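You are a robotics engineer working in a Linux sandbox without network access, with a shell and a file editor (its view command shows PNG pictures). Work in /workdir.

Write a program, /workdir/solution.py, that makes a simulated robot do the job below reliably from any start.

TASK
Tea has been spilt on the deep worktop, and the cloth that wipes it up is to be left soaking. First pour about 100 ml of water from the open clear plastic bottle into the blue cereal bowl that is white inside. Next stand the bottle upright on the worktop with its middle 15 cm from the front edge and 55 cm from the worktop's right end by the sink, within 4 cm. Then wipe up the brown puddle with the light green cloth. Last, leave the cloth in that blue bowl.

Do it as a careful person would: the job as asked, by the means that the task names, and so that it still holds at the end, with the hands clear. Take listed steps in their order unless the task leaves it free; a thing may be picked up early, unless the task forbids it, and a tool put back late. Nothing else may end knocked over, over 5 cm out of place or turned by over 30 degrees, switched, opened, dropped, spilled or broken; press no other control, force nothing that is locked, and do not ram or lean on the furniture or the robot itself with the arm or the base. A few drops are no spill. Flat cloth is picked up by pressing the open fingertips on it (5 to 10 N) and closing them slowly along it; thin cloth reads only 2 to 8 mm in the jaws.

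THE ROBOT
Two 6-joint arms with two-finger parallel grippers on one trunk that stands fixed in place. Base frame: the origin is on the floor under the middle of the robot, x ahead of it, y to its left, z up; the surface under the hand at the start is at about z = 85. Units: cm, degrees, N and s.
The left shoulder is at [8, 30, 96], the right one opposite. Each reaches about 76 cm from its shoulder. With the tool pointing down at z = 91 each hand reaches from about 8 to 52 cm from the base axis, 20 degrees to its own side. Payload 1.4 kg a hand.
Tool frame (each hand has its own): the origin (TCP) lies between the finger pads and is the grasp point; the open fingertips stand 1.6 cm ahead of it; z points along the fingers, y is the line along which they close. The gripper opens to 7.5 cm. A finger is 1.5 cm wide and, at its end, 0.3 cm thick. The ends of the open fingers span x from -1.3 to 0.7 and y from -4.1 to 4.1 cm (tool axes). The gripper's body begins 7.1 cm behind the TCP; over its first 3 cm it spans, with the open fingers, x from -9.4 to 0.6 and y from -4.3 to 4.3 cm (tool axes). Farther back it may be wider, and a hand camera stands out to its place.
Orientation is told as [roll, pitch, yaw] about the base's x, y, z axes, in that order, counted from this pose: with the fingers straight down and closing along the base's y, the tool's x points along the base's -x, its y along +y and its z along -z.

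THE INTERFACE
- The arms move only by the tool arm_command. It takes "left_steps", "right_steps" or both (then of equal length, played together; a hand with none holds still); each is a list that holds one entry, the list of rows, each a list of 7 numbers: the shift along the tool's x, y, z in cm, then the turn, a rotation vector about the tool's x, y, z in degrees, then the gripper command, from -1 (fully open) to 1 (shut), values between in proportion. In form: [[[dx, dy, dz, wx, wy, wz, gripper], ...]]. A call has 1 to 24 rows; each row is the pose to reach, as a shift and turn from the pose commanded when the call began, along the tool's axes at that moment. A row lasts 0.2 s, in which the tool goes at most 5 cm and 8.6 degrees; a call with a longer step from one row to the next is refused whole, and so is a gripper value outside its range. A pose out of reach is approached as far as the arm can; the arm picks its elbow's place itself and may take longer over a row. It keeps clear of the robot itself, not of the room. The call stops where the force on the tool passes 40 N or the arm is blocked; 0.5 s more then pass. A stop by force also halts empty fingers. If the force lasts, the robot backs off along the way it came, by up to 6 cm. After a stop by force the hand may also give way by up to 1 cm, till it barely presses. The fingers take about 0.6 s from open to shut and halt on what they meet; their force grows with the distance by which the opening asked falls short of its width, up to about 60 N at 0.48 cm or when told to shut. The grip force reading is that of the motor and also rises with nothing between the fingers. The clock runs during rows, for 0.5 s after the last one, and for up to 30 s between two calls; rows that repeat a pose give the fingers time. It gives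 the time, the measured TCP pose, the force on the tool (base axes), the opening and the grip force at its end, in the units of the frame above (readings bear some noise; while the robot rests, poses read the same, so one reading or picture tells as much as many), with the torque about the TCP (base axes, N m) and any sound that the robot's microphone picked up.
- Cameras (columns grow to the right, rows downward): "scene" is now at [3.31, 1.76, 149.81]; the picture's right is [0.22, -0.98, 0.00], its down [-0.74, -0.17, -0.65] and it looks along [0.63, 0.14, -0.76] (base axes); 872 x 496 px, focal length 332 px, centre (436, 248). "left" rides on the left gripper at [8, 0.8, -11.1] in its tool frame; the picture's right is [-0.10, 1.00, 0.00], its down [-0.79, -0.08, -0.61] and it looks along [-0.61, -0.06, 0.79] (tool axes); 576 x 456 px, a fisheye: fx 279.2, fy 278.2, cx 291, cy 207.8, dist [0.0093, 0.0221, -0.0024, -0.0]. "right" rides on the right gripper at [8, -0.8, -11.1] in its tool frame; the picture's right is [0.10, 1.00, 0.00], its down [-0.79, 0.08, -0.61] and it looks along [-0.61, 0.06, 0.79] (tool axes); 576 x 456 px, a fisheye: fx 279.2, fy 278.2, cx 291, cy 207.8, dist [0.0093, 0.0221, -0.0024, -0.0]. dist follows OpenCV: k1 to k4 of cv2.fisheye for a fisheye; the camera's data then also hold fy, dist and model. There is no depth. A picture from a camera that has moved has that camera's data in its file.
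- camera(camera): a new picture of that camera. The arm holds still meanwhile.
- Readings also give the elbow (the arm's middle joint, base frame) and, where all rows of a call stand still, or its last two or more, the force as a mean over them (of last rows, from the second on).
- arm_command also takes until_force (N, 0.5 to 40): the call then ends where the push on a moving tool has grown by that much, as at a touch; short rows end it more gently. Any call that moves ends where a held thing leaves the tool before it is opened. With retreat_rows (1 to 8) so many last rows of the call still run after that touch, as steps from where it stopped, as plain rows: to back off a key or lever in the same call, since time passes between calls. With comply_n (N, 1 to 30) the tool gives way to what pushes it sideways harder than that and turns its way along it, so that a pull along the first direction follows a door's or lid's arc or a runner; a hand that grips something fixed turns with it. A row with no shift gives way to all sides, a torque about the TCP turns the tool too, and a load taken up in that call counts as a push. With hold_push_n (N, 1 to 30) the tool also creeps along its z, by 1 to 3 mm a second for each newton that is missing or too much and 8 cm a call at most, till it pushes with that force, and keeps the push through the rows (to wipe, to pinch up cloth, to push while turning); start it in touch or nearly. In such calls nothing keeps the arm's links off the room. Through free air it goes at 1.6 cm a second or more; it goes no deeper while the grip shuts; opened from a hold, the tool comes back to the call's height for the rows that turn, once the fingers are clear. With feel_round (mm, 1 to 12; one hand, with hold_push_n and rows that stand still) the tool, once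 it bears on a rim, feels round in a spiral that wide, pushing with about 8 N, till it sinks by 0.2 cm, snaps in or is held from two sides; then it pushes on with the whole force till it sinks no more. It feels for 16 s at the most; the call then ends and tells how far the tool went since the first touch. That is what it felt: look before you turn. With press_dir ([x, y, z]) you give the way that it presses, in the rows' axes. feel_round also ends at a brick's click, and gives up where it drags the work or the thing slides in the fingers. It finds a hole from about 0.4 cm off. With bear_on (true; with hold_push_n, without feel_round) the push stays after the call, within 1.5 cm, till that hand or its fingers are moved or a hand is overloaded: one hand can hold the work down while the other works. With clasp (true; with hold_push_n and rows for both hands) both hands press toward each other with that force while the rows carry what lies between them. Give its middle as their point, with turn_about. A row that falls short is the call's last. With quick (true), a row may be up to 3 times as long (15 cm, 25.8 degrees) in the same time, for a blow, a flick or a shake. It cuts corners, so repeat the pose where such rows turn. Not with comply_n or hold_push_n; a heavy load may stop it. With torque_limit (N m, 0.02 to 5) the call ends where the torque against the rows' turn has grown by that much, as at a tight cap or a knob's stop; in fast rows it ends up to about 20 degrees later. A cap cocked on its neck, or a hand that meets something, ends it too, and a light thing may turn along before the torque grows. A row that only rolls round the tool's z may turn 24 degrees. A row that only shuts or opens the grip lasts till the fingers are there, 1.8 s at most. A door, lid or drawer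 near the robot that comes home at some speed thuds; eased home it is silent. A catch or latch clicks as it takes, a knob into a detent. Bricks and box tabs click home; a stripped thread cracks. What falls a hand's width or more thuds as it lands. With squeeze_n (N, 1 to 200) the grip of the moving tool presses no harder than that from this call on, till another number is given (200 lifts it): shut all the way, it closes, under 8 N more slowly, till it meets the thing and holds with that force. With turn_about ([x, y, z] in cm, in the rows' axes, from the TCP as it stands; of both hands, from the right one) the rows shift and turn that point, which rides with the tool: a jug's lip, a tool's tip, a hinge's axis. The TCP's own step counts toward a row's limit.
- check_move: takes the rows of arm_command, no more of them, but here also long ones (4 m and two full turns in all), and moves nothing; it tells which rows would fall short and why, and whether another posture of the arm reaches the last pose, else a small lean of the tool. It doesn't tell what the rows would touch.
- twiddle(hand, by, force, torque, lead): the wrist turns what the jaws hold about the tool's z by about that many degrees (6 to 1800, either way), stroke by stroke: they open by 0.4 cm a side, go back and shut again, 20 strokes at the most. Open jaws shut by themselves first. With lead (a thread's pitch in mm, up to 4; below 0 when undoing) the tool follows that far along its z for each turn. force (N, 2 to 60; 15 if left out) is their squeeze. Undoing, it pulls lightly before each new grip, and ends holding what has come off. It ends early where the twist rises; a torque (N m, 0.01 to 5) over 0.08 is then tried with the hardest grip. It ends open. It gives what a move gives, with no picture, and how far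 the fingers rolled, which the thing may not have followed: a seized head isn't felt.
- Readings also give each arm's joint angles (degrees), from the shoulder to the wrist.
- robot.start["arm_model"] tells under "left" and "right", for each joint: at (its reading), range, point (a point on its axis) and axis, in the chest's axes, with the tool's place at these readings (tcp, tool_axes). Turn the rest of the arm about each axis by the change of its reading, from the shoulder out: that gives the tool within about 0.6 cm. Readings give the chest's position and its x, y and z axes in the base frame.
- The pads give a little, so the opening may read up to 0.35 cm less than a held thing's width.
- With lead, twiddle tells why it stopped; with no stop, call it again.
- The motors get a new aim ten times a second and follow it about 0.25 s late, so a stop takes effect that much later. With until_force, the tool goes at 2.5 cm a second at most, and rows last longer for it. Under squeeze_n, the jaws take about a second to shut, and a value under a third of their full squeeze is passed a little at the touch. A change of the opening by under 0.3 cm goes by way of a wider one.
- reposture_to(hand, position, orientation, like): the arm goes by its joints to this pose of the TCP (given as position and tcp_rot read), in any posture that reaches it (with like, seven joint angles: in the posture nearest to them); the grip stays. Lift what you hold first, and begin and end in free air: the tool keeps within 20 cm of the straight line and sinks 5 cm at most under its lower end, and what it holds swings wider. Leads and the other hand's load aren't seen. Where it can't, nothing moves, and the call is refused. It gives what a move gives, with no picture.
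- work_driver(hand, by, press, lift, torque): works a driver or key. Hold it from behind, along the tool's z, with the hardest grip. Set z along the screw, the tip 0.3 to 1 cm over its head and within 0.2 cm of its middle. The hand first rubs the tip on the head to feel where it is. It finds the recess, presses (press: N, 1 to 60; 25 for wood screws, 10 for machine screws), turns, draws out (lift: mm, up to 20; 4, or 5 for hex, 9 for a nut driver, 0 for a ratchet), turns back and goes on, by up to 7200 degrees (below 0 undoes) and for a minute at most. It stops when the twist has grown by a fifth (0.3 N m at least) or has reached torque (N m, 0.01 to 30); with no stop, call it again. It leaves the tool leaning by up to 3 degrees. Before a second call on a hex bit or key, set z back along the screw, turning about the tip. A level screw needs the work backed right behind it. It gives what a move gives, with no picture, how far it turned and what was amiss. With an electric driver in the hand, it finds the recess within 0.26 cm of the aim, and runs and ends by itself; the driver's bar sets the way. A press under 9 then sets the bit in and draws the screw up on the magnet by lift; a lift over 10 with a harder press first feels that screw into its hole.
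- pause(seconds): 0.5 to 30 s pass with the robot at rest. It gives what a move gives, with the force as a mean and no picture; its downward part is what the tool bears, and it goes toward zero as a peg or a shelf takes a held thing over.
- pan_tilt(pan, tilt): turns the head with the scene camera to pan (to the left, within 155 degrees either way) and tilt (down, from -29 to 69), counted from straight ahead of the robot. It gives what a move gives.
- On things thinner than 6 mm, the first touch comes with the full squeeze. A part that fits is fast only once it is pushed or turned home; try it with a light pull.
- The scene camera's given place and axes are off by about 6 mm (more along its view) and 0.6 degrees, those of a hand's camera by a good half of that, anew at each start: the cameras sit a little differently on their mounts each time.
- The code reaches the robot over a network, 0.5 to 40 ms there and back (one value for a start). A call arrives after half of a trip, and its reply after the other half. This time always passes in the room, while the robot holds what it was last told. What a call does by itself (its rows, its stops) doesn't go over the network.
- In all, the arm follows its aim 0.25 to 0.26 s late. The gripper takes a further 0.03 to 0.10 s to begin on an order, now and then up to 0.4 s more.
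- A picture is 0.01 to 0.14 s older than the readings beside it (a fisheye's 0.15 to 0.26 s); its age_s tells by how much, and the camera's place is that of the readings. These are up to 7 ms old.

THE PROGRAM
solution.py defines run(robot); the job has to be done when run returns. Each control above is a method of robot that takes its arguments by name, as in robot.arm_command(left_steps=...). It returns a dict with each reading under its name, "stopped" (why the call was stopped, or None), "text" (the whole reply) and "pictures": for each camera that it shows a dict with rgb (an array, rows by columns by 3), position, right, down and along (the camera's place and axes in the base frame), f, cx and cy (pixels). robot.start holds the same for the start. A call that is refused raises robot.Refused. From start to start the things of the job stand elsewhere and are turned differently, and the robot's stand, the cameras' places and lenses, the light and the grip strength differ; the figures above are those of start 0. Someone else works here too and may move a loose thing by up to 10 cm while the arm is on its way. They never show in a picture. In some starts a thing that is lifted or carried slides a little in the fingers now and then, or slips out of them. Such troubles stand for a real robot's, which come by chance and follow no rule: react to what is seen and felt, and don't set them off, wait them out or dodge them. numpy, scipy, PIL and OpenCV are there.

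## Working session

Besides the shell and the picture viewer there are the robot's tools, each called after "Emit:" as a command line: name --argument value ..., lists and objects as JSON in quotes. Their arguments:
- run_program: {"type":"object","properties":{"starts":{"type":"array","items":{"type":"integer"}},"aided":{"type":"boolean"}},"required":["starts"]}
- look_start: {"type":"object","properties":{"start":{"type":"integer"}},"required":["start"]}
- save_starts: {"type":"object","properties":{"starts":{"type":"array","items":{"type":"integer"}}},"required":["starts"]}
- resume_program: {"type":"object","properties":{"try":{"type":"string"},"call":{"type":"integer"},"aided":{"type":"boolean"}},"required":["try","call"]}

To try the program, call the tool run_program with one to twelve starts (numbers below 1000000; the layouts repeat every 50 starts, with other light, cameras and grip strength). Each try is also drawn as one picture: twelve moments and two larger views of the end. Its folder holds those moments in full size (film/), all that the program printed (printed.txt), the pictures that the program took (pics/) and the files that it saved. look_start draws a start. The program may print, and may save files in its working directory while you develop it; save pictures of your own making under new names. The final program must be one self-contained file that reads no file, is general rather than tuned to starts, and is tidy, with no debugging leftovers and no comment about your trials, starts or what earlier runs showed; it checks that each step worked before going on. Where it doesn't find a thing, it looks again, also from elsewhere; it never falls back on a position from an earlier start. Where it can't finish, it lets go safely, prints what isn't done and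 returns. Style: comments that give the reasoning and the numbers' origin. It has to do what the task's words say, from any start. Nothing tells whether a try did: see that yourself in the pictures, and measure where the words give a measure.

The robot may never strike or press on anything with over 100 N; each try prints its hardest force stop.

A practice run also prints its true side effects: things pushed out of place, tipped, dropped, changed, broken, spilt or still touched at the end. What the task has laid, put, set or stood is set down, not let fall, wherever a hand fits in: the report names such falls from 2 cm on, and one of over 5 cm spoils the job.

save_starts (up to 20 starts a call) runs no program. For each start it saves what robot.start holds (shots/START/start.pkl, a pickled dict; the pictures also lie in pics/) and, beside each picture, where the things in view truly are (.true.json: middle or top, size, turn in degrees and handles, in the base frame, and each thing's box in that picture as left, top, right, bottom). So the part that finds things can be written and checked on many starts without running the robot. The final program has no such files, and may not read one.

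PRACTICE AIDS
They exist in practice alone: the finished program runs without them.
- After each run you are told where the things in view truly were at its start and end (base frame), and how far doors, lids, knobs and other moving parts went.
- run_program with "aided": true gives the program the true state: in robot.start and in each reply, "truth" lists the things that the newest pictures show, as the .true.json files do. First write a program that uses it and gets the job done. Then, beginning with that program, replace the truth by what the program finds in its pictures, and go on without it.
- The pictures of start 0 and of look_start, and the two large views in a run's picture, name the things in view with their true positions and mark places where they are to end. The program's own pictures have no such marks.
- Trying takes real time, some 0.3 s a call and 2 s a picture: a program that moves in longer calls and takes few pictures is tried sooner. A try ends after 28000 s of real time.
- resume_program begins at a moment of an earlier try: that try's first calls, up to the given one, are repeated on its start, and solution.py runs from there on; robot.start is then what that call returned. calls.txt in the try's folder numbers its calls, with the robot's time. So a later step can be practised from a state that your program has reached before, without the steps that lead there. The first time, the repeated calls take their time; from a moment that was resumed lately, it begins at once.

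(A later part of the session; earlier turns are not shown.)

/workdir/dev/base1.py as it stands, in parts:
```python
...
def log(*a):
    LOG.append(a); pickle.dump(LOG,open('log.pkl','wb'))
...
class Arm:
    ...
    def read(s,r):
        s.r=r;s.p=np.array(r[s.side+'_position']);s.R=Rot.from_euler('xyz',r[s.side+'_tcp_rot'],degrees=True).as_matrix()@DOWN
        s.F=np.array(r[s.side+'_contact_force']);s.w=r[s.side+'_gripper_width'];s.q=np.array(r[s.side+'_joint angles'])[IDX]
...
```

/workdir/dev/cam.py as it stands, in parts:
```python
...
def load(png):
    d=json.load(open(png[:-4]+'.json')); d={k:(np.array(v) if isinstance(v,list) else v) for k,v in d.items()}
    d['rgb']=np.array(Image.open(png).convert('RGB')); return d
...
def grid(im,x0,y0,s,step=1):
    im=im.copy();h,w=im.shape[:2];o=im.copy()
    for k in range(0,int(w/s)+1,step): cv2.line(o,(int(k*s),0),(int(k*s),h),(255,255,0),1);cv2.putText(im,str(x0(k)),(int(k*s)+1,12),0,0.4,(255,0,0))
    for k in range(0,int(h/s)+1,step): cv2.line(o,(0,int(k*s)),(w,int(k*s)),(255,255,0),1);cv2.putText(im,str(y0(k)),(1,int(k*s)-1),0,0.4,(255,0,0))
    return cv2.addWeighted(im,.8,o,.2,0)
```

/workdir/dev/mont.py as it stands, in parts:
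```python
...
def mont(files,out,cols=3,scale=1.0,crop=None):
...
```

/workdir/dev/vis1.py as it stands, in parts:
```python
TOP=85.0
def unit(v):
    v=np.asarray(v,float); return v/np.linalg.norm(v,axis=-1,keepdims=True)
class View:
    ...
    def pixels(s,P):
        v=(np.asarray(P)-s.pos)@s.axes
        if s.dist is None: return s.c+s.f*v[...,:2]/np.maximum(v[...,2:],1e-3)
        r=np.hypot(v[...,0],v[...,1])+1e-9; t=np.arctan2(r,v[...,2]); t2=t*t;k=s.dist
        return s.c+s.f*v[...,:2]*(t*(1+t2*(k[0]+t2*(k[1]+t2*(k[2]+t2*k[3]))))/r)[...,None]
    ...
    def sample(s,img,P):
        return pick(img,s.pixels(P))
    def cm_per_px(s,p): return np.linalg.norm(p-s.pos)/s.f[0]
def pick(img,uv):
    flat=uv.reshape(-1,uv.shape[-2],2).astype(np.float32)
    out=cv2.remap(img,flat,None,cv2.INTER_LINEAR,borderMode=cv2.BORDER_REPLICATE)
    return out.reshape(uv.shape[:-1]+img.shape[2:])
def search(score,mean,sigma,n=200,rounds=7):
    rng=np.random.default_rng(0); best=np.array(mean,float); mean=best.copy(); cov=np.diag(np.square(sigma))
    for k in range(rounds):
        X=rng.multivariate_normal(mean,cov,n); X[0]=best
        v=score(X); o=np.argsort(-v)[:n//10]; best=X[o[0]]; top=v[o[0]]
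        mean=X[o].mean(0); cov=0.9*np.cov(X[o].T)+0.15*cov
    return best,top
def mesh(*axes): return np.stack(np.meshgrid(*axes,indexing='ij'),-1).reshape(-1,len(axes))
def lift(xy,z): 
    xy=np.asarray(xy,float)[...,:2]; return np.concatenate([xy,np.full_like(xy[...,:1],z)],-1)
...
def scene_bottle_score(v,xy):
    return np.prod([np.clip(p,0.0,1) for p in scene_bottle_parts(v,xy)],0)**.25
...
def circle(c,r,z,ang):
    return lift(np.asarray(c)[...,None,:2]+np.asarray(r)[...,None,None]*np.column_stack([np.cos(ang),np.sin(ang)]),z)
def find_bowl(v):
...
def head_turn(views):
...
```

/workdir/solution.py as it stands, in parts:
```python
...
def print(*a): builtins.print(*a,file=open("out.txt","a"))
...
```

```bash
cd /workdir && sed -n '/^def run/,$p' solution.py; cat dev/t_water.py; cat dev/cam.py dev/show.py dev/mont.py; nproc; free -g
```

```text
def run(robot):
    A=Arm(robot,'right');L=Arm(robot,'left'); B=['water bottle']
    v0=View(robot.start['pictures']['right']); shift=finger_fit(v0,A.p,A.R)[0]
    A.move([34,-30,93],v=4); A.move([36,-29,99],tool(2,70),w=8)
    P=[]
    for pan,tilt in ((-45,45),(25,45),(-5,25),(-5,48)):
        robot.pan_tilt(pan=pan,tilt=tilt); r=pics(robot,['scene']); P.append(r['pictures']['scene'])
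    T,x,n,m=head_turn([View(p) for p in P]); v=View(P[-1],None,T,x[3:])
    b,top,sec=find_bottle(v); bowl=find_bowl(v)[0][:2]
    print('bottle',b-truth(r,B[0])['centre'][:2],top,sec,'bowl',bowl-truth(r,'cereal bowl')['centre'][:2])
    yaw=A.yaw(b); R=tool(yaw,70); d=heading(yaw); g=lift(b,TOP+10.2); b0=b.copy()
    for gap in (12,7,4):
        A.move(g-d*gap,R); A.settle(0.35,1)
        r=pics(robot,['right']); foot,ax,top=hand_bottle(View(r['pictures']['right'],v0.cast,None,shift),g)
        g=foot+9.5*ax; print('  hand',g-lift(truth(r,B[0])['centre'],94.5),ax,round(top,2))
    A.move(g,v=1.2); A.settle(0.3,1); pics(robot,['right'],B)
    A.move(g=1,squeeze_n=40); pics(robot,['right'],B); grip=A.p.copy(); off=grip-lift(b0,TOP+9.5)
    A.move(A.gp+[0,0,1],F=[0,0,4.3],n=5); A.move(A.gp+[0,0,7],v=1.5); pics(robot,['right','scene'],B)
    yb=A.yaw(bowl); db=heading(yb); left=np.cross(UP,db)
    tcp=lift(bowl,101)+off-left*14
    pose=lambda t:(tcp,rotm(db,-t)@tool(yb,70))
    A.move(tcp+[0,0,1.5],pose(0)[1],v=2,w=4)
    yl=L.yaw(bowl); dist=np.linalg.norm(bowl-[6,30]); p=lift([6,30],103)+heading(yl)*min(dist-21,44)
    L.move(L.gp+[-3,0,6],v=4);L.move(p,tool(yl,L.minlean(p,10)),v=4)
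    pics(robot,['left','scene'],B)
    A.move(*pose(68),w=5); A.settle(0.5,2); pics(robot,['right','left','scene'],B)
    for t in (73,76,78,80,81,82,83):
        A.move(*pose(t),n=3); pics(robot,['left','scene'],B)
        robot.pause(seconds=1.5); pics(robot,['left','scene'])
    A.move(*pose(60),F=[0,0,3.4],w=5); pics(robot,['left','scene'],B)
    A.move(*pose(0),w=6); pics(robot,['right','left','scene'],B)
    w=truth(robot.start,'deep worktop')['top']; goal=np.array([w[0]-25,w[1]-24,TOP+9.5])+off
    A.move(goal+[0,0,8],tool(A.yaw(goal),70),v=2,w=4); A.move(goal+[0,0,2.5],v=2); A.settle(0.4,2); pics(robot,['right','scene'],B)
    A.move(goal,v=0.6); A.move(F=[0,0,0],n=5); pics(robot,['right'],B)
    A.move(g=-1,n=3); pics(robot,['right'],B)
    A.move(A.gp-9*heading(A.yaw(goal)),v=1.5); pics(robot,['right','left','scene'],B+['cereal bowl'])
import sys,json,glob;sys.path.insert(0,'dev')
exec(open('dev/base1.py').read()+open('dev/vis1.py').read())
from mont import mont
from cam import load,grid
tiles=[];out={}
for st in (0,3,8,12,26,37):
    t={x['name']:x for x in json.load(open(f'shots/{st}/pics/000_scene.true.json'))['things']}
    S=sorted(glob.glob(f'runs/007_start{st}/pics/*scene.png'))
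    T,x,n,m=head_turn([View(load(f)) for f in S[1:5]]); v=View(load(S[4]),None,T,x[3:]); cast=v.cast
    bowl=find_bowl(v)[0]; a0=np.arctan2(*(bowl[:2]-v.pos[:2])[::-1]); ang=a0+np.radians(np.linspace(-105,105,60)); e=v.cm_per_px(lift(bowl,TOP))*1.2
    res=[]
    for f in S[9:]:
        v=View(load(f),cast,T,x[3:]); red=np.log(v.rgb[...,0]+10)
        def ring(X,d):
            P=circle(bowl[:2],X[:,0]+d,0,ang); P[...,2]=TOP+X[:,1:2]+d*.5; return v.sample(red,P)
        sc=lambda X:np.tanh((ring(X,e)-ring(X,-e))/.15).mean(1)
        X=mesh(np.arange(3,6.5,.04),np.arange(0.5,4.5,.04)); s=sc(X); res.append((*X[s.argmax()],s.max()))
    print(st,round(bowl[2],2),' '.join(f'{r:.2f}/{z:.2f}' for r,z,s in res))
    Rr=sorted(glob.glob(f'runs/007_start{st}/pics/*right.png')); c0=View(load(Rr[0])).cast
    lg=pickle.load(open(f'runs/007_start{st}/log.pkl','rb')); end=[y for y in lg[-1][3] if y['name']=='water bottle'][0]['centre']
    for f,b in ((Rr[2],t['water bottle']['centre']),(Rr[-1],end)):
        p=load(f); h=View(p,c0); h.pos[2]-=2*(st==26); foot,ax,top=hand_bottle(h,b)
        at=bottle_probe(h,foot[None],ax[None]); zs=np.arange(15,9,-1/40); tt=np.linspace(-1,1,280)
        tiles.append(grid(pick(p['rgb'],at(zs[:,None],tt,3.1)).reshape(len(zs),280,3),lambda k:'',lambda k:15-k,40))
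    p=load(S[-1]); b=find_bottle(v)[0]; f=unit(lift(b-v.pos[:2],0)); U,Z=np.meshgrid(np.arange(-7,7,1/20),np.arange(19,7,-1/20))
    tiles.append(grid(pick(p['rgb'],v.pixels(lift(b,TOP)+f*3.1+U[...,None]*np.cross(f,UP)+(Z[...,None]-4)*UP)),lambda k:'',lambda k:15-k,20))
mont(tiles,'pics/v.png',6)
import numpy as np, cv2, pickle, json
from PIL import Image
def load(png):
    d=json.load(open(png[:-4]+'.json')); d={k:(np.array(v) if isinstance(v,list) else v) for k,v in d.items()}
    d['rgb']=np.array(Image.open(png).convert('RGB')); return d
def proj(c,P):
    P=np.asarray(P,float)-c['position']; x=P@c['right'];y=P@c['down'];z=P@c['along']
    if 'dist' in c:
        r=np.hypot(x,y)+1e-9;th=np.arctan2(r,z);k=c['dist'];td=th*(1+k[0]*th**2+k[1]*th**4+k[2]*th**6+k[3]*th**8)
        return np.stack([c['cx']+c['f']*td*x/r,c['cy']+c['fy']*td*y/r],-1)
    return np.stack([c['cx']+c['f']*x/z,c['cy']+c['f']*y/z],-1)
def samp(c,P):
    uv=proj(c,P).astype(np.float32); return cv2.remap(c['rgb'],uv[...,0],uv[...,1],cv2.INTER_CUBIC)
def grid(im,x0,y0,s,step=1):
    im=im.copy();h,w=im.shape[:2];o=im.copy()
    for k in range(0,int(w/s)+1,step): cv2.line(o,(int(k*s),0),(int(k*s),h),(255,255,0),1);cv2.putText(im,str(x0(k)),(int(k*s)+1,12),0,0.4,(255,0,0))
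    for k in range(0,int(h/s)+1,step): cv2.line(o,(0,int(k*s)),(w,int(k*s)),(255,255,0),1);cv2.putText(im,str(y0(k)),(1,int(k*s)-1),0,0.4,(255,0,0))
    return cv2.addWeighted(im,.8,o,.2,0)
import sys,glob;sys.path.insert(0,'/workdir/dev')
from mont import *
from cam import *
def tile(f,centre=(57,10,87),half=24,size=(432,342)):
    c=load(f); im=Image.fromarray(c['rgb'])
    if 'scene' in f:
        u,v=proj(c,centre); s=c['f']*half/np.linalg.norm(np.array(centre)-c['position'])
        im=im.crop((int(u-s),int(v-s*.79),int(u+s),int(v+s*.79)))
    else: im=im.rotate(180)
    im=im.resize(size,Image.LANCZOS); ImageDraw.Draw(im).text((3,2),f.split('/')[-3][-9:]+' '+f.split('/')[-1][:-4],fill=(255,255,0)); return np.array(im)
if __name__=='__main__':
    # show.py x,y half cols files...
    xy=[float(a) for a in sys.argv[1].split(',')]; cols=int(sys.argv[3]); w=min(1728//cols,576)
    mont([tile(f,(xy+[87])[:3],float(sys.argv[2]),(w,int(w*.79))) for f in sys.argv[4:]],'/workdir/pics/v.png',cols)
import sys
from PIL import Image, ImageDraw
def mont(files,out,cols=3,scale=1.0,crop=None):
    ims=[Image.open(f).convert('RGB') if isinstance(f,str) else Image.fromarray(f) for f in files]
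    if crop: ims=[i.crop(crop) for i in ims]
    ims=[i.resize((int(i.width*scale),int(i.height*scale)),Image.LANCZOS) for i in ims]
    w=max(i.width for i in ims);h=max(i.height for i in ims)
    M=Image.new('RGB',(w*min(cols,len(ims)),h*((len(ims)+cols-1)//cols)))
    for k,i in enumerate(ims):
        if isinstance(files[k],str): ImageDraw.Draw(i).text((4,2),files[k].replace('runs/','').replace('pics/','')[-40:],fill=(255,255,0))
        M.paste(i,((k%cols)*w,(k//cols)*h))
    M.save(out)
if __name__=='__main__':
    a=sys.argv[1:]; crop=None
    if a[0].startswith('crop='): crop=tuple(map(int,a.pop(0)[5:].split(',')))
    mont(a[2:],'pics/v.png',int(a[0]),float(a[1]),crop)
2
               total        used        free      shared  buff/cache   available
Mem:               3           0           3           0           0           3
Swap:              0           0           0
```

```bash
cd /workdir && sed -i 's/pick(p\[.rgb.\],at(zs\[:,None\],tt,3.1)).reshape(len(zs),280,3)/pick(p["rgb"],at(zs[:,None],tt,3.1).reshape(len(zs),280,2))/' dev/t_water.py && time python3 dev/t_water.py; cat dev/vol.py
```

```text
0 7.51 3.44/0.90 3.44/0.90 3.48/0.86 3.48/0.86 3.48/0.86 3.44/0.90 3.56/0.98 3.24/1.78 3.32/1.94 3.28/2.14 3.64/1.22 3.00/2.94 3.00/3.06 4.84/2.18 4.88/2.18 4.88/2.14 4.84/2.22
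3 7.55 3.60/1.50 3.60/1.50 3.60/1.50 3.64/1.50 4.96/0.50 3.56/1.50 3.64/1.54 3.72/1.54 3.96/1.98 4.24/2.10 4.40/2.22 4.56/2.50 4.80/2.62 5.08/2.78 5.04/2.86 5.08/2.78 5.08/2.78
8 7.47 3.72/1.22 3.72/1.10 3.72/1.18 3.72/1.10 3.72/1.22 3.72/1.10 4.08/0.50 3.92/0.78 3.36/2.02 3.56/1.78 3.76/1.46 4.08/1.54 4.36/1.62 4.68/1.94 4.68/1.94 4.68/1.94 4.68/1.94
12 7.42 3.76/0.50 3.80/0.50 3.80/0.54 3.80/0.58 3.80/0.54 3.44/0.82 3.92/0.74 3.92/0.66 3.60/1.18 3.52/1.26 4.28/1.54 4.32/1.62 4.64/2.10 4.96/2.26 4.96/2.30 5.00/2.22 5.00/2.22
26 7.5 3.00/3.06 3.00/2.10 3.00/2.02 3.00/2.90 3.00/2.18 3.00/2.94 3.00/2.18 3.00/3.06 3.60/1.82 3.56/2.34 4.56/1.70 4.56/1.70 4.80/2.06 5.04/2.22 5.04/2.30 5.04/2.30 5.04/2.30
37 7.49 3.80/0.98 3.80/0.98 3.80/0.98 3.76/1.02 3.72/1.10 3.76/1.18 4.32/1.62 4.32/1.82 4.72/2.06 4.76/2.18 4.32/3.38 4.16/3.74 6.00/1.98 5.52/2.90 5.52/2.90 5.56/2.86 5.56/2.86
import numpy as np
zs=np.arange(0.05,21.3,0.1)
r=np.interp(zs,[0,0.6,12.6,13.9,16,18.7,21.3],[2.6,3.12,3.12,2.9,2.15,1.1,1.1])
def vol(t):
    t=np.radians(t)
    # x toward the low side; height = z cos t - x sin t <= lip height
    x0=(zs*np.cos(t)-(21.3*np.cos(t)-1.1*np.sin(t)))/np.sin(t)
    u=np.clip(x0/r,-1,1)
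    return (r**2*(np.arccos(u)-u*np.sqrt(1-u*u))).sum()*0.1
print('full',(np.pi*r*r).sum()*.1,'13.9',(np.pi*r*r)[zs<13.9].sum()*.1)
print({t:round(vol(t)) for t in range(56,90,2)})
real	0m12.422s
user	0m13.287s
sys	0m1.326s
```

View /workdir/start0/pics/000_scene.png

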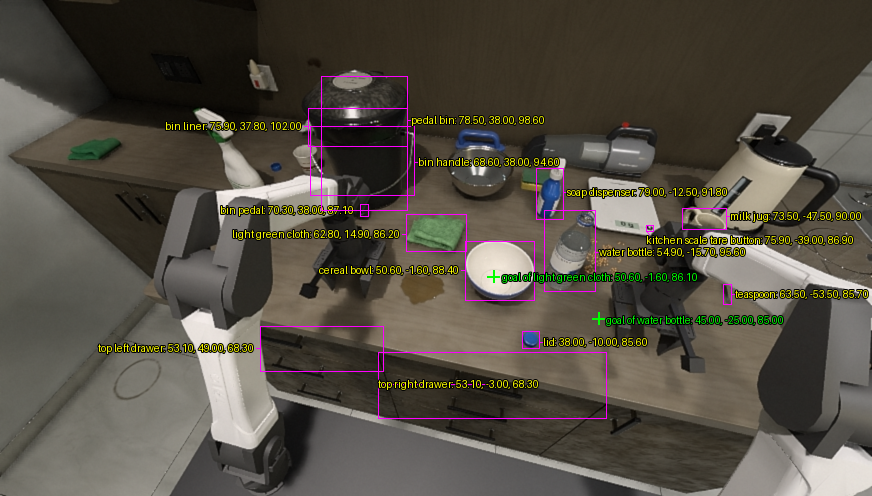

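View /workdir/pics/v.png

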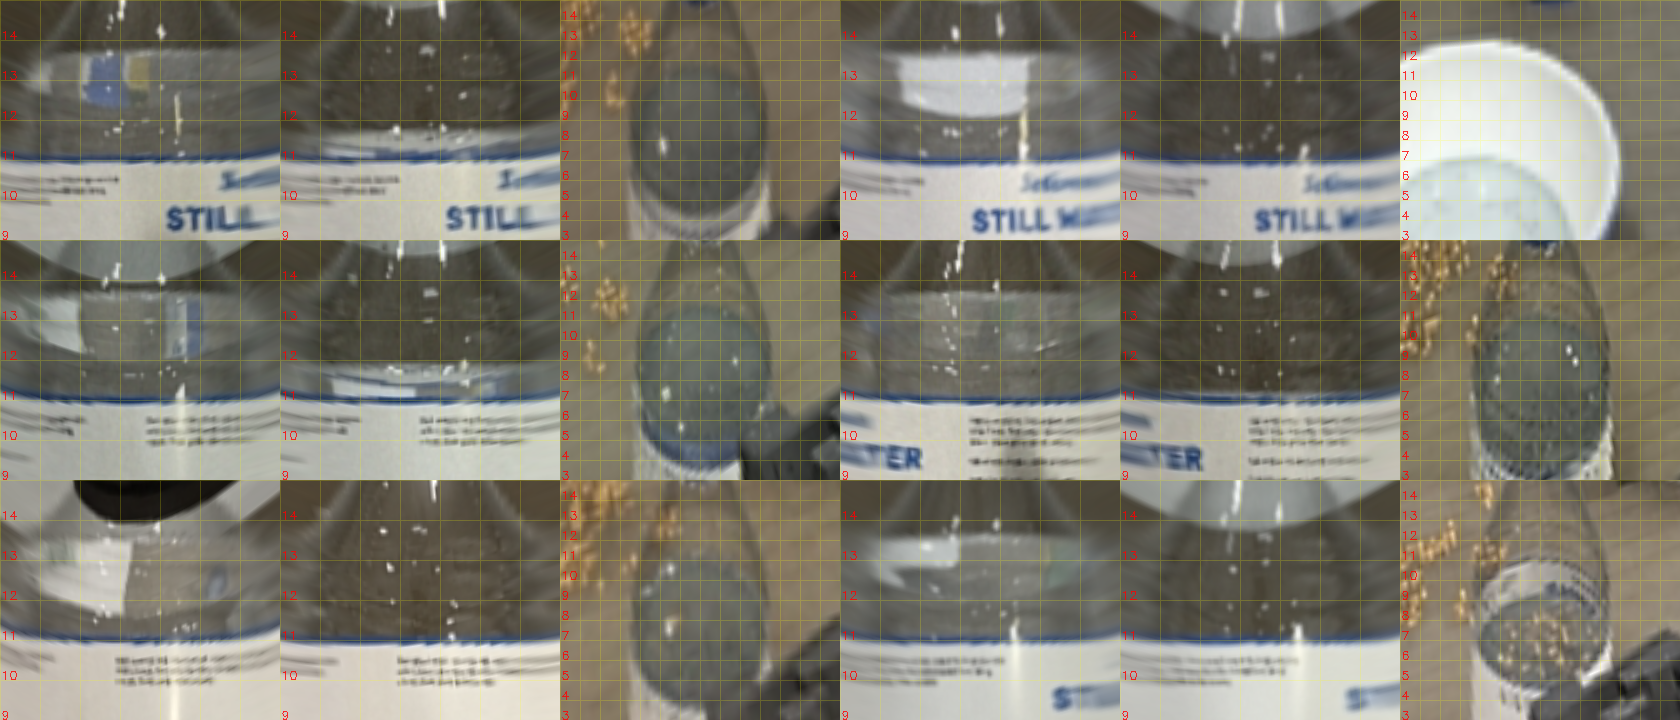

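```bash
cd /workdir && cat > dev/t_water2.py <<'E'
import sys,json,glob;sys.path.insert(0,'dev')
exec(open('dev/base1.py').read()+open('dev/vis1.py').read())
from mont import mont
from cam import load,grid
tiles=[]
for st in (0,3,8,12,26,37):
    S=sorted(glob.glob(f'runs/007_start{st}/pics/*scene.png'))
    T,x,n,m=head_turn([View(load(f)) for f in S[1:5]]); v=View(load(S[4]),None,T,x[3:]); cast=v.cast
    bowl=find_bowl(v)[0]
    for f in (S[7],S[-8],S[-4]):
        p=load(f);v=View(p,cast,T,x[3:]); u=v.pixels(lift(bowl,90)).astype(int)
        cr=lambda im:cv2.resize(im[u[1]-32:u[1]+32,u[0]-42:u[0]+42],None,fx=3.3,fy=3.3,interpolation=cv2.INTER_NEAREST)
        tiles.append(cr(p['rgb']))
        c=np.log((v.rgb[...,1]+v.rgb[...,2])/2/v.rgb[...,0])+np.log(1)
        ref=np.median(v.sample(c,circle(bowl[:2],6.5,90.5,np.linspace(0,6,40))))
        tiles.append(cr(cv2.applyColorMap(np.uint8(np.clip((c-ref+.05)/.25,0,1)*255),cv2.COLORMAP_TURBO)[...,::-1].copy()))
mont(tiles,'pics/v.png',6)
E
python3 dev/t_water2.py
```

```text
(no output)
```

View /workdir/pics/v.png

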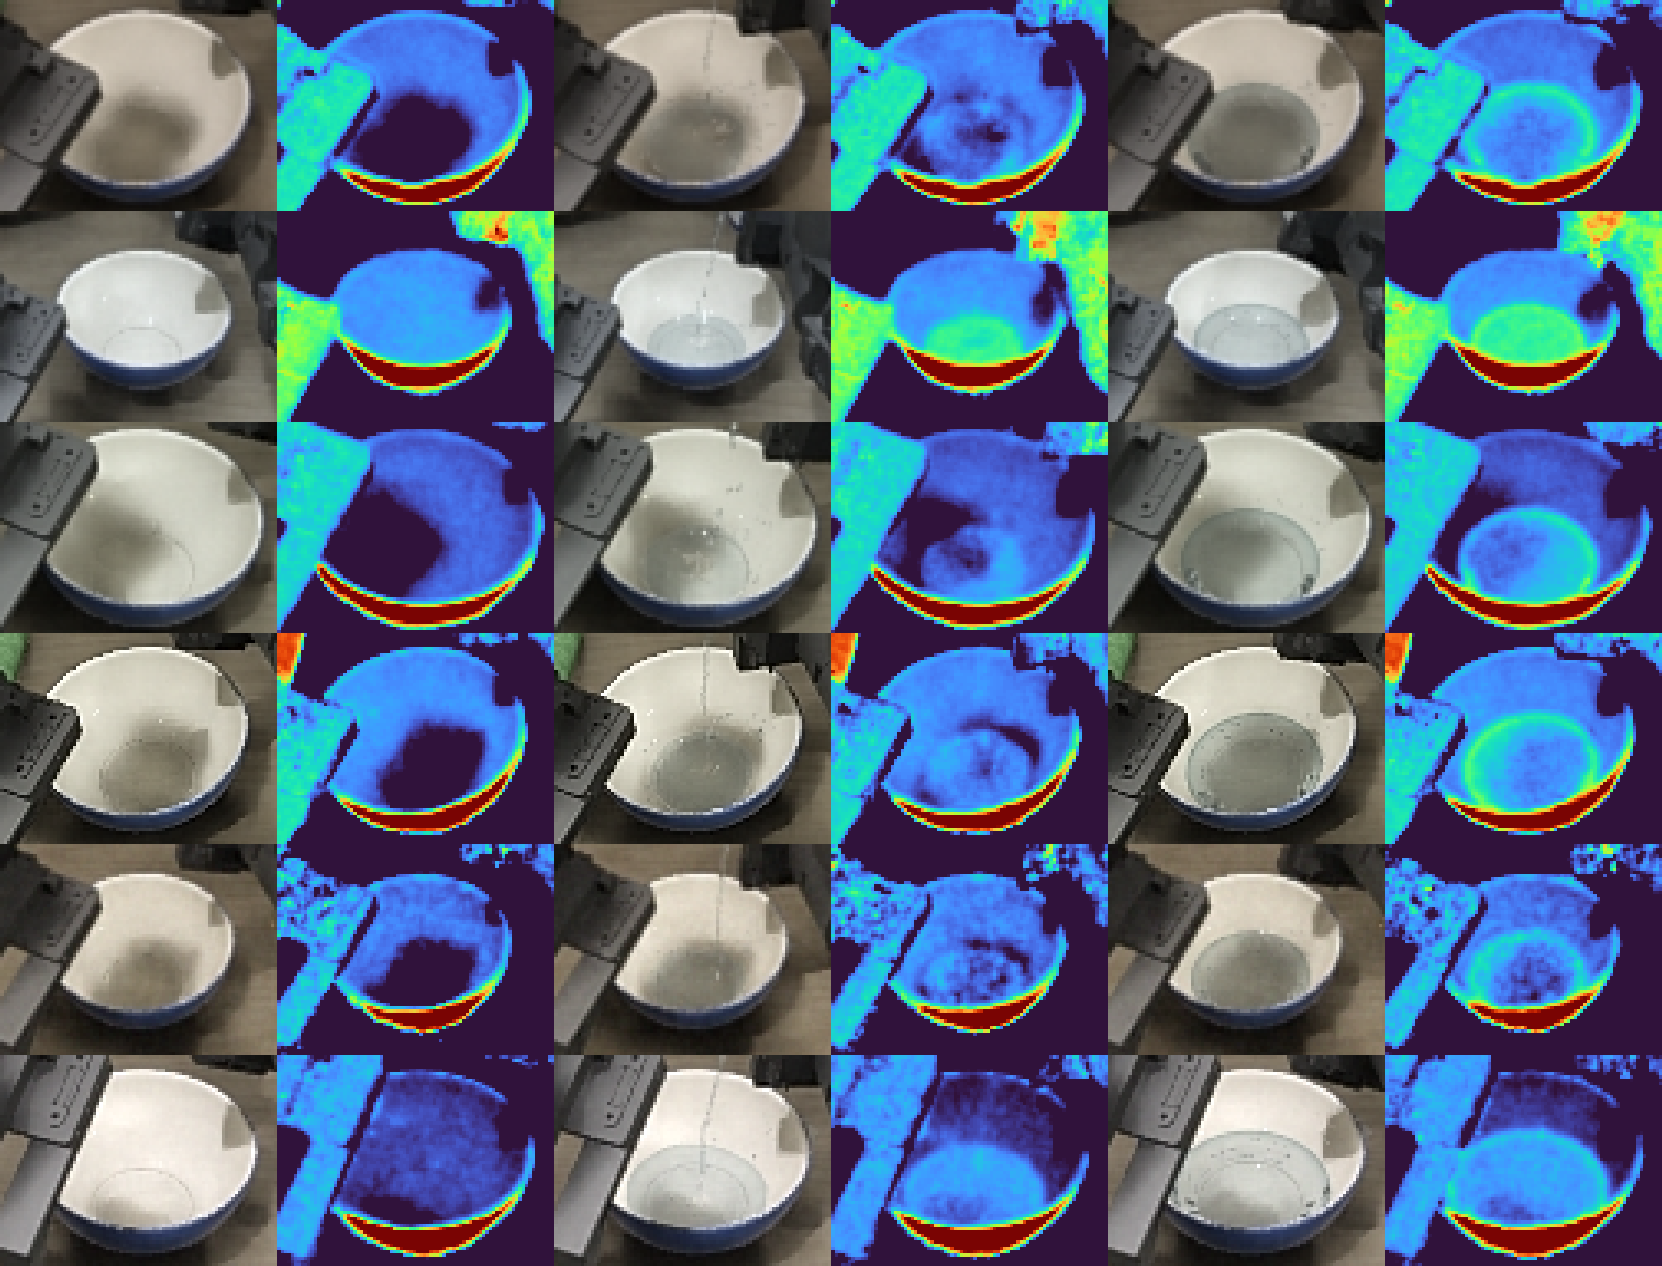

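```bash
cd /workdir && cat > dev/t_water3.py <<'E'
import sys,json,glob;sys.path.insert(0,'dev')
exec(open('dev/base1.py').read()+open('dev/vis1.py').read())
from mont import mont
from cam import load,grid
tiles=[]
for st,ml in ((8,55),(0,60),(12,75),(26,88),(3,0),(37,146)):
    t={x['name']:x for x in json.load(open(f'shots/{st}/pics/000_scene.true.json'))['things']}
    S=sorted(glob.glob(f'runs/007_start{st}/pics/*scene.png'))
    T,x,n,m=head_turn([View(load(f)) for f in S[1:5]]); v=View(load(S[4]),None,T,x[3:]); cast=v.cast
    print(st,ml)
    for f in (S[2],S[4],S[5],S[7],S[-3],S[-1]):
        p=load(f);v=View(p,cast,T,x[3:]); bowl=find_bowl(v)[0]
        a0=np.arctan2(*(bowl[:2]-v.pos[:2])[::-1]); ang=a0+np.radians(np.linspace(-105,105,60)); e=v.cm_per_px(lift(bowl,TOP))*1.2
        red=np.log(v.rgb[...,0]+10)
        def ring(X,d):
            return v.sample(red,circle(bowl[:2]+X[:,:2],X[:,2]+d,TOP+2.3+d*.5,ang))
        y,top=search(lambda X:np.tanh((ring(X,e)-ring(X,-e))/.3).mean(1),[0,0,5],[.3,.1,.3],400,10)
        print('   ',f[-13:],p.get('age_s'),bowl-[*t['cereal bowl']['centre'][:2],0],y,round(top,2))
    lg=pickle.load(open(f'runs/007_start{st}/log.pkl','rb')); end=[y for y in lg[-1][3] if y['name']=='water bottle'][0]['centre']
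    b=search(lambda X:scene_bottle_score(v,X),end[:2],[.5,.5],100,4)[0]; f=unit(lift(b-v.pos[:2],0)); U,Z=np.meshgrid(np.arange(-3.5,3.5,1/70),np.arange(14,6,-1/70))
    tiles.append(grid(np.uint8(np.clip(1.6*pick(p['rgb'],v.pixels(lift(b,TOP)+f*np.sqrt(np.maximum(3.15**2-U**2,0))[...,None]+U[...,None]*np.cross(f,UP)+Z[...,None]*UP)),0,255)),lambda k:'',lambda k:14-k,70))
mont(tiles,'pics/v.png',3)
E
python3 dev/t_water3.py
```

```text
8 55
    006_scene.png 0.022 [0.41 0.23 7.45] [-1.2  -0.02  3.99] 0.06
    010_scene.png 0.052 [0.43 0.06 7.47] [-0.31  0.01  3.67] 0.03
    028_scene.png 0.049 [0.42 0.06 7.47] [-0.81  0.08  3.59] 0.1
    038_scene.png 0.045 [0.42 0.11 7.49] [ 0.16 -0.12  3.27] 0.21
    087_scene.png 0.046 [0.42 0.11 7.51] [-0.27 -0.02  4.63] 0.61
    104_scene.png 0.03 [0.42 0.09 7.5 ] [-0.28 -0.    4.64] 0.59
0 60
    006_scene.png 0.032 [0.4  0.16 7.51] [-0.77  0.01  3.83] 0.08
    010_scene.png 0.026 [ 0.44 -0.02  7.51] [-1.13  0.3   4.12] 0.05
    029_scene.png 0.021 [ 0.43 -0.02  7.53] [-0.84  0.03  3.69] 0.1
    038_scene.png 0.034 [0.45 0.02 7.55] [0.06 0.37 4.8 ] 0.33
    087_scene.png 0.036 [0.45 0.   7.55] [-0.29  0.37  5.02] 0.57
    101_scene.png 0.036 [0.44 0.   7.53] [-0.37  0.35  5.08] 0.55
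12 75
    007_scene.png 0.051 [0.18 0.14 7.42] [-0.76 -0.09  3.79] 0.07
    011_scene.png 0.03 [ 0.28 -0.03  7.42] [-0.09 -0.03  3.71] 0.04
    029_scene.png 0.045 [ 0.26 -0.03  7.42] [-1.16 -0.12  4.06] 0.08
    039_scene.png 0.024 [ 0.25 -0.03  7.42] [-0.1  -0.27  3.97] 0.35
    088_scene.png 0.031 [ 0.25 -0.06  7.44] [-0.02  0.01  5.  ] 0.69
    102_scene.png 0.033 [ 0.26 -0.07  7.41] [-0.04  0.02  5.01] 0.68
26 88
    006_scene.png 0.036 [0.4  0.19 7.51] [-0.98 -0.02  3.88] 0.05
    010_scene.png 0.026 [0.5  0.01 7.5 ] [-1.02 -0.1   4.  ] 0.05
    029_scene.png 0.052 [ 0.51 -0.02  7.53] [-1.09  0.23  4.07] 0.05
    039_scene.png 0.036 [0.52 0.04 7.54] [-0.66 -0.22  4.19] 0.4
    088_scene.png 0.049 [0.52 0.02 7.54] [-0.04 -0.    5.05] 0.62
    103_scene.png 0.035 [0.54 0.04 7.54] [-0.07 -0.03  5.06] 0.57
3 0
    006_scene.png 0.047 [0.42 0.1  7.53] [-0.59  0.05  3.72] 0.05
    010_scene.png 0.041 [ 0.45 -0.07  7.55] [-0.49  0.04  3.77] 0.04
    029_scene.png 0.042 [ 0.43 -0.11  7.57] [-0.35  0.05  3.76] 0.03
    040_scene.png 0.05 [ 0.4  -0.07  7.51] [-0.75  0.06  3.62] 0.09
    089_scene.png 0.032 [ 0.42 -0.07  7.54] [ 0.52 -0.08  5.13] 0.46
    103_scene.png 0.048 [ 0.42 -0.08  7.56] [ 0.52 -0.07  5.13] 0.44
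37 146
    007_scene.png 0.047 [0.23 0.02 7.45] [-0.07  0.27  3.97] 0.01
    011_scene.png 0.027 [ 0.26 -0.11  7.49] [ 0.56 -0.1   4.44] 0.0
    028_scene.png 0.043 [ 0.24 -0.13  7.5 ] [ 0.08 -0.    3.87] 0.0
    038_scene.png 0.044 [ 0.22 -0.2   7.4 ] [-0.81 -0.03  3.6 ] 0.14
    087_scene.png 0.02 [ 0.27 -0.03  7.54] [ 0.5  -0.01  5.64] 0.45
    101_scene.png 0.037 [ 0.27 -0.04  7.52] [0.47 0.02 5.67] 0.42
```

View /workdir/pics/v.png

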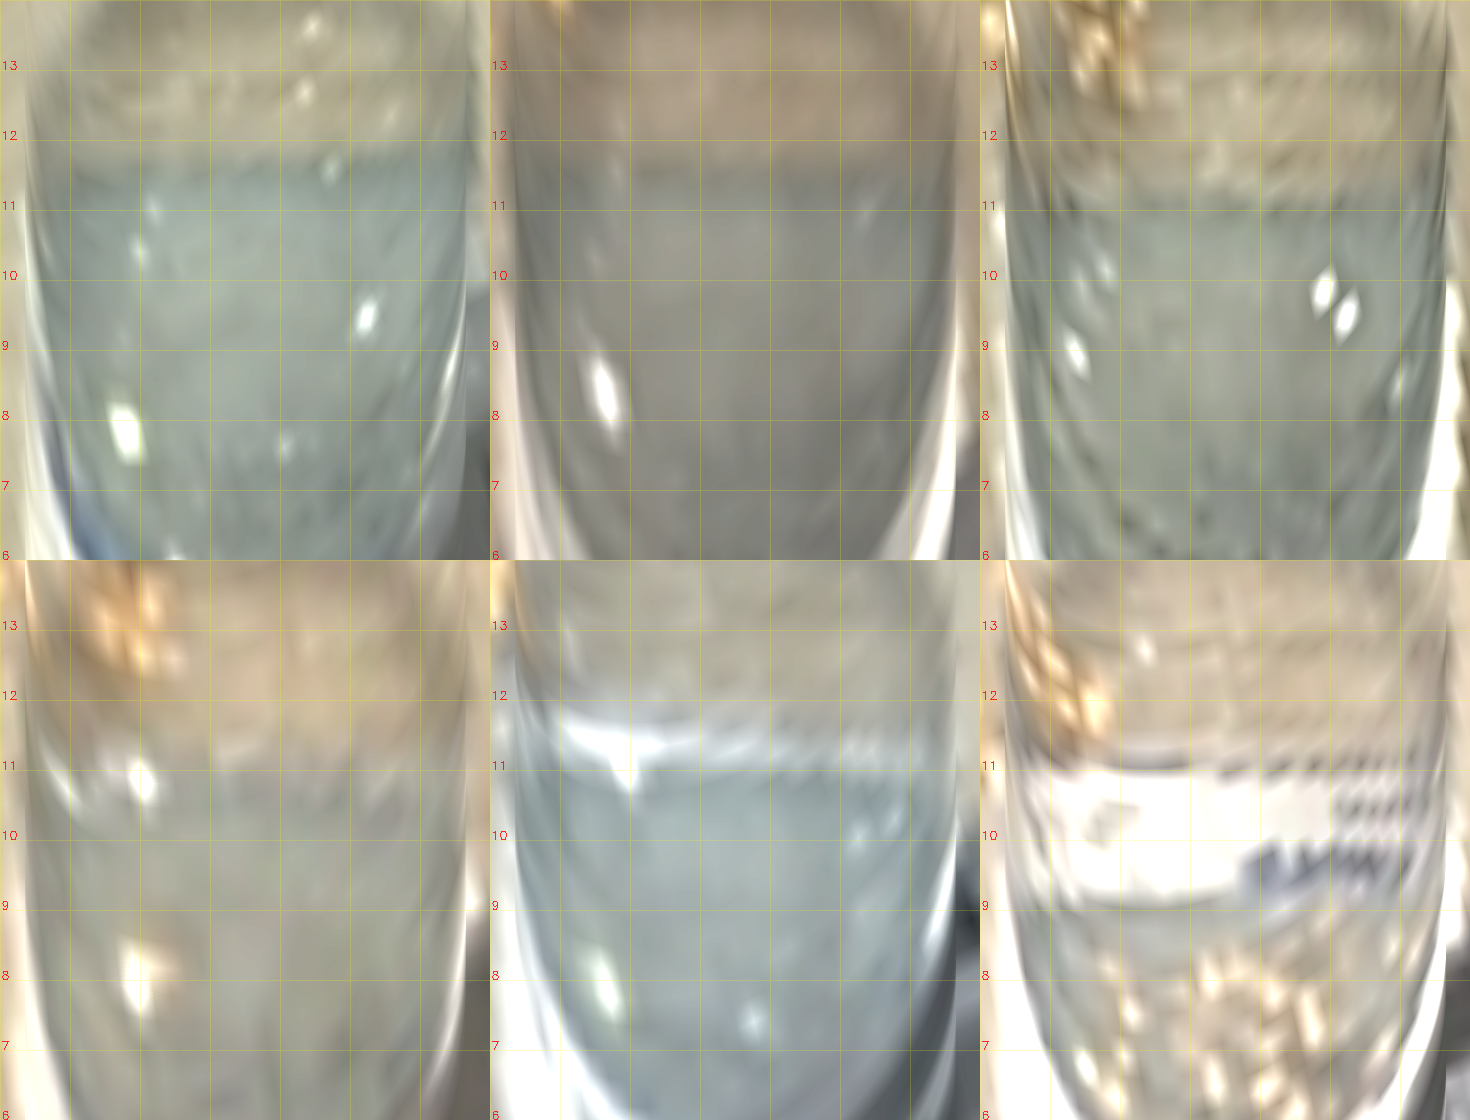

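```bash
cd /workdir && cat > dev/t_edge.py <<'E'
import sys,json,glob;sys.path.insert(0,'dev')
exec(open('dev/base1.py').read()+open('dev/vis1.py').read())
from mont import mont
from cam import load,grid
tiles=[]
for st in (0,3,26,37):
    t={x['name']:x for x in json.load(open(f'shots/{st}/pics/000_scene.true.json'))['things']}
    w=t['deep worktop']['top']; print(st,w[0]-40,w[1]-79)
    S=sorted(glob.glob(f'runs/007_start{st}/pics/*scene.png'))
    T,x,n,m=head_turn([View(load(f)) for f in S[1:5]]); v=View(load(S[4]),None,T,x[3:]); cast=v.cast
    v=View(load(S[1]),cast,T,x[3:])
    xs=np.arange(85,15,-1/6);ys=np.arange(35,-100,-1/6)
    P=lift(mesh(xs,ys),TOP).reshape(len(xs),len(ys),3)
    tiles.append(grid(np.uint8(np.clip(1.4*v.sample(v.rgb,P),0,255)),lambda k:35-k,lambda k:85-k,6,10))
    d=np.arange(-4,3,.33)
    print(np.array([np.median(v.sample(v.light,lift(mesh([w[0]-40+a],np.arange(-60,20,1.)),TOP))) for a in d]))
    print(np.array([np.median(v.sample(v.light,lift(mesh(w[0]-40+np.arange(4,15,.5),[w[1]-79+a]),TOP))) for a in d]))
mont(tiles,'pics/v.png',2)
print(pickle.load(open('shots/0/start.pkl','rb'))['arm_model']['left'])
E
python3 dev/t_edge.py
```

```text
0 30.0 -80.0
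[4.08 4.04 3.94 3.93 3.91 3.85 3.82 3.85 3.94 4.29 4.35 4.34 4.34 4.7  4.84 4.83 4.83 4.81 4.79 4.79 4.79 4.79]
[3.84 3.84 3.86 3.85 3.87 3.88 3.88 3.89 3.87 3.87 4.01 4.34 4.61 4.74 4.76 4.76 4.76 4.76 4.76 4.75 4.75 4.75]
3 40.0 -85.0
[3.84 3.83 3.82 3.85 3.84 3.84 3.84 4.08 4.43 4.44 4.42 4.42 4.45 4.84 5.01 4.99 4.98 4.97 4.96 4.96 4.95 4.95]
[4.03 4.01 4.01 4.01 4.   4.01 4.01 4.01 4.02 4.11 4.32 4.6  4.8  4.89 4.91 4.91 4.91 4.9  4.9  4.9  4.9  4.9 ]
26 35.0 -75.0
[3.89 3.86 3.86 3.85 3.82 3.82 3.84 3.85 4.03 4.34 4.38 4.36 4.35 4.47 4.9  4.95 4.93 4.9  4.89 4.89 4.89 4.88]
[4.04 4.04 4.05 4.05 4.05 4.04 4.06 4.05 4.03 4.02 4.14 4.42 4.71 4.85 4.9  4.9  4.89 4.89 4.88 4.88 4.88 4.88]
37 40.0 -80.0
[3.92 3.92 3.91 3.91 3.91 3.91 3.94 4.44 4.49 4.47 4.49 4.48 4.62 5.06 5.05 5.05 5.04 5.03 5.01 5.02 5.01 5.01]
[4.05 4.08 4.11 4.13 4.15 4.15 4.16 4.15 4.15 4.13 4.17 4.46 4.83 4.98 4.99 4.99 4.98 4.98 4.97 4.98 4.97 4.98]
{'at': [0.3, 26.69, 0.0, 93.18, 60.17, 90.44, -0.25], 'range': [[-148.0, 173.0], [-88.0, 118.0], [0.0, 0.0], [2.0, 175.0], [-88.0, 88.0], [2.0, 178.0], [-118.0, 118.0]], 'point': [[6.0, 30.0, -4.09], [8.0, 29.99, 0.0], [8.0, 29.99, 0.0], [19.86, 29.92, 23.59], [44.09, 29.8, 16.58], [48.04, 29.78, 9.18], [44.08, 29.83, 5.65]], 'axis': [[0.0, 0.0, -1.0], [0.0052, 1.0, 0.0], [0.0, 0.0, 0.0], [0.0052, 1.0, 0.0], [0.0052, 1.0, 0.0], [1.0, -0.0052, -0.0007], [0.0007, -0.0077, 1.0]], 'slides': [False, False, False, False, False, False, False], 'tcp': [39.68, 29.97, -7.44], 'tool_axes': [[-1.0, 0.0095, 0.0008], [0.0095, 0.9999, 0.0077], [-0.0007, 0.0077, -1.0]]}
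```

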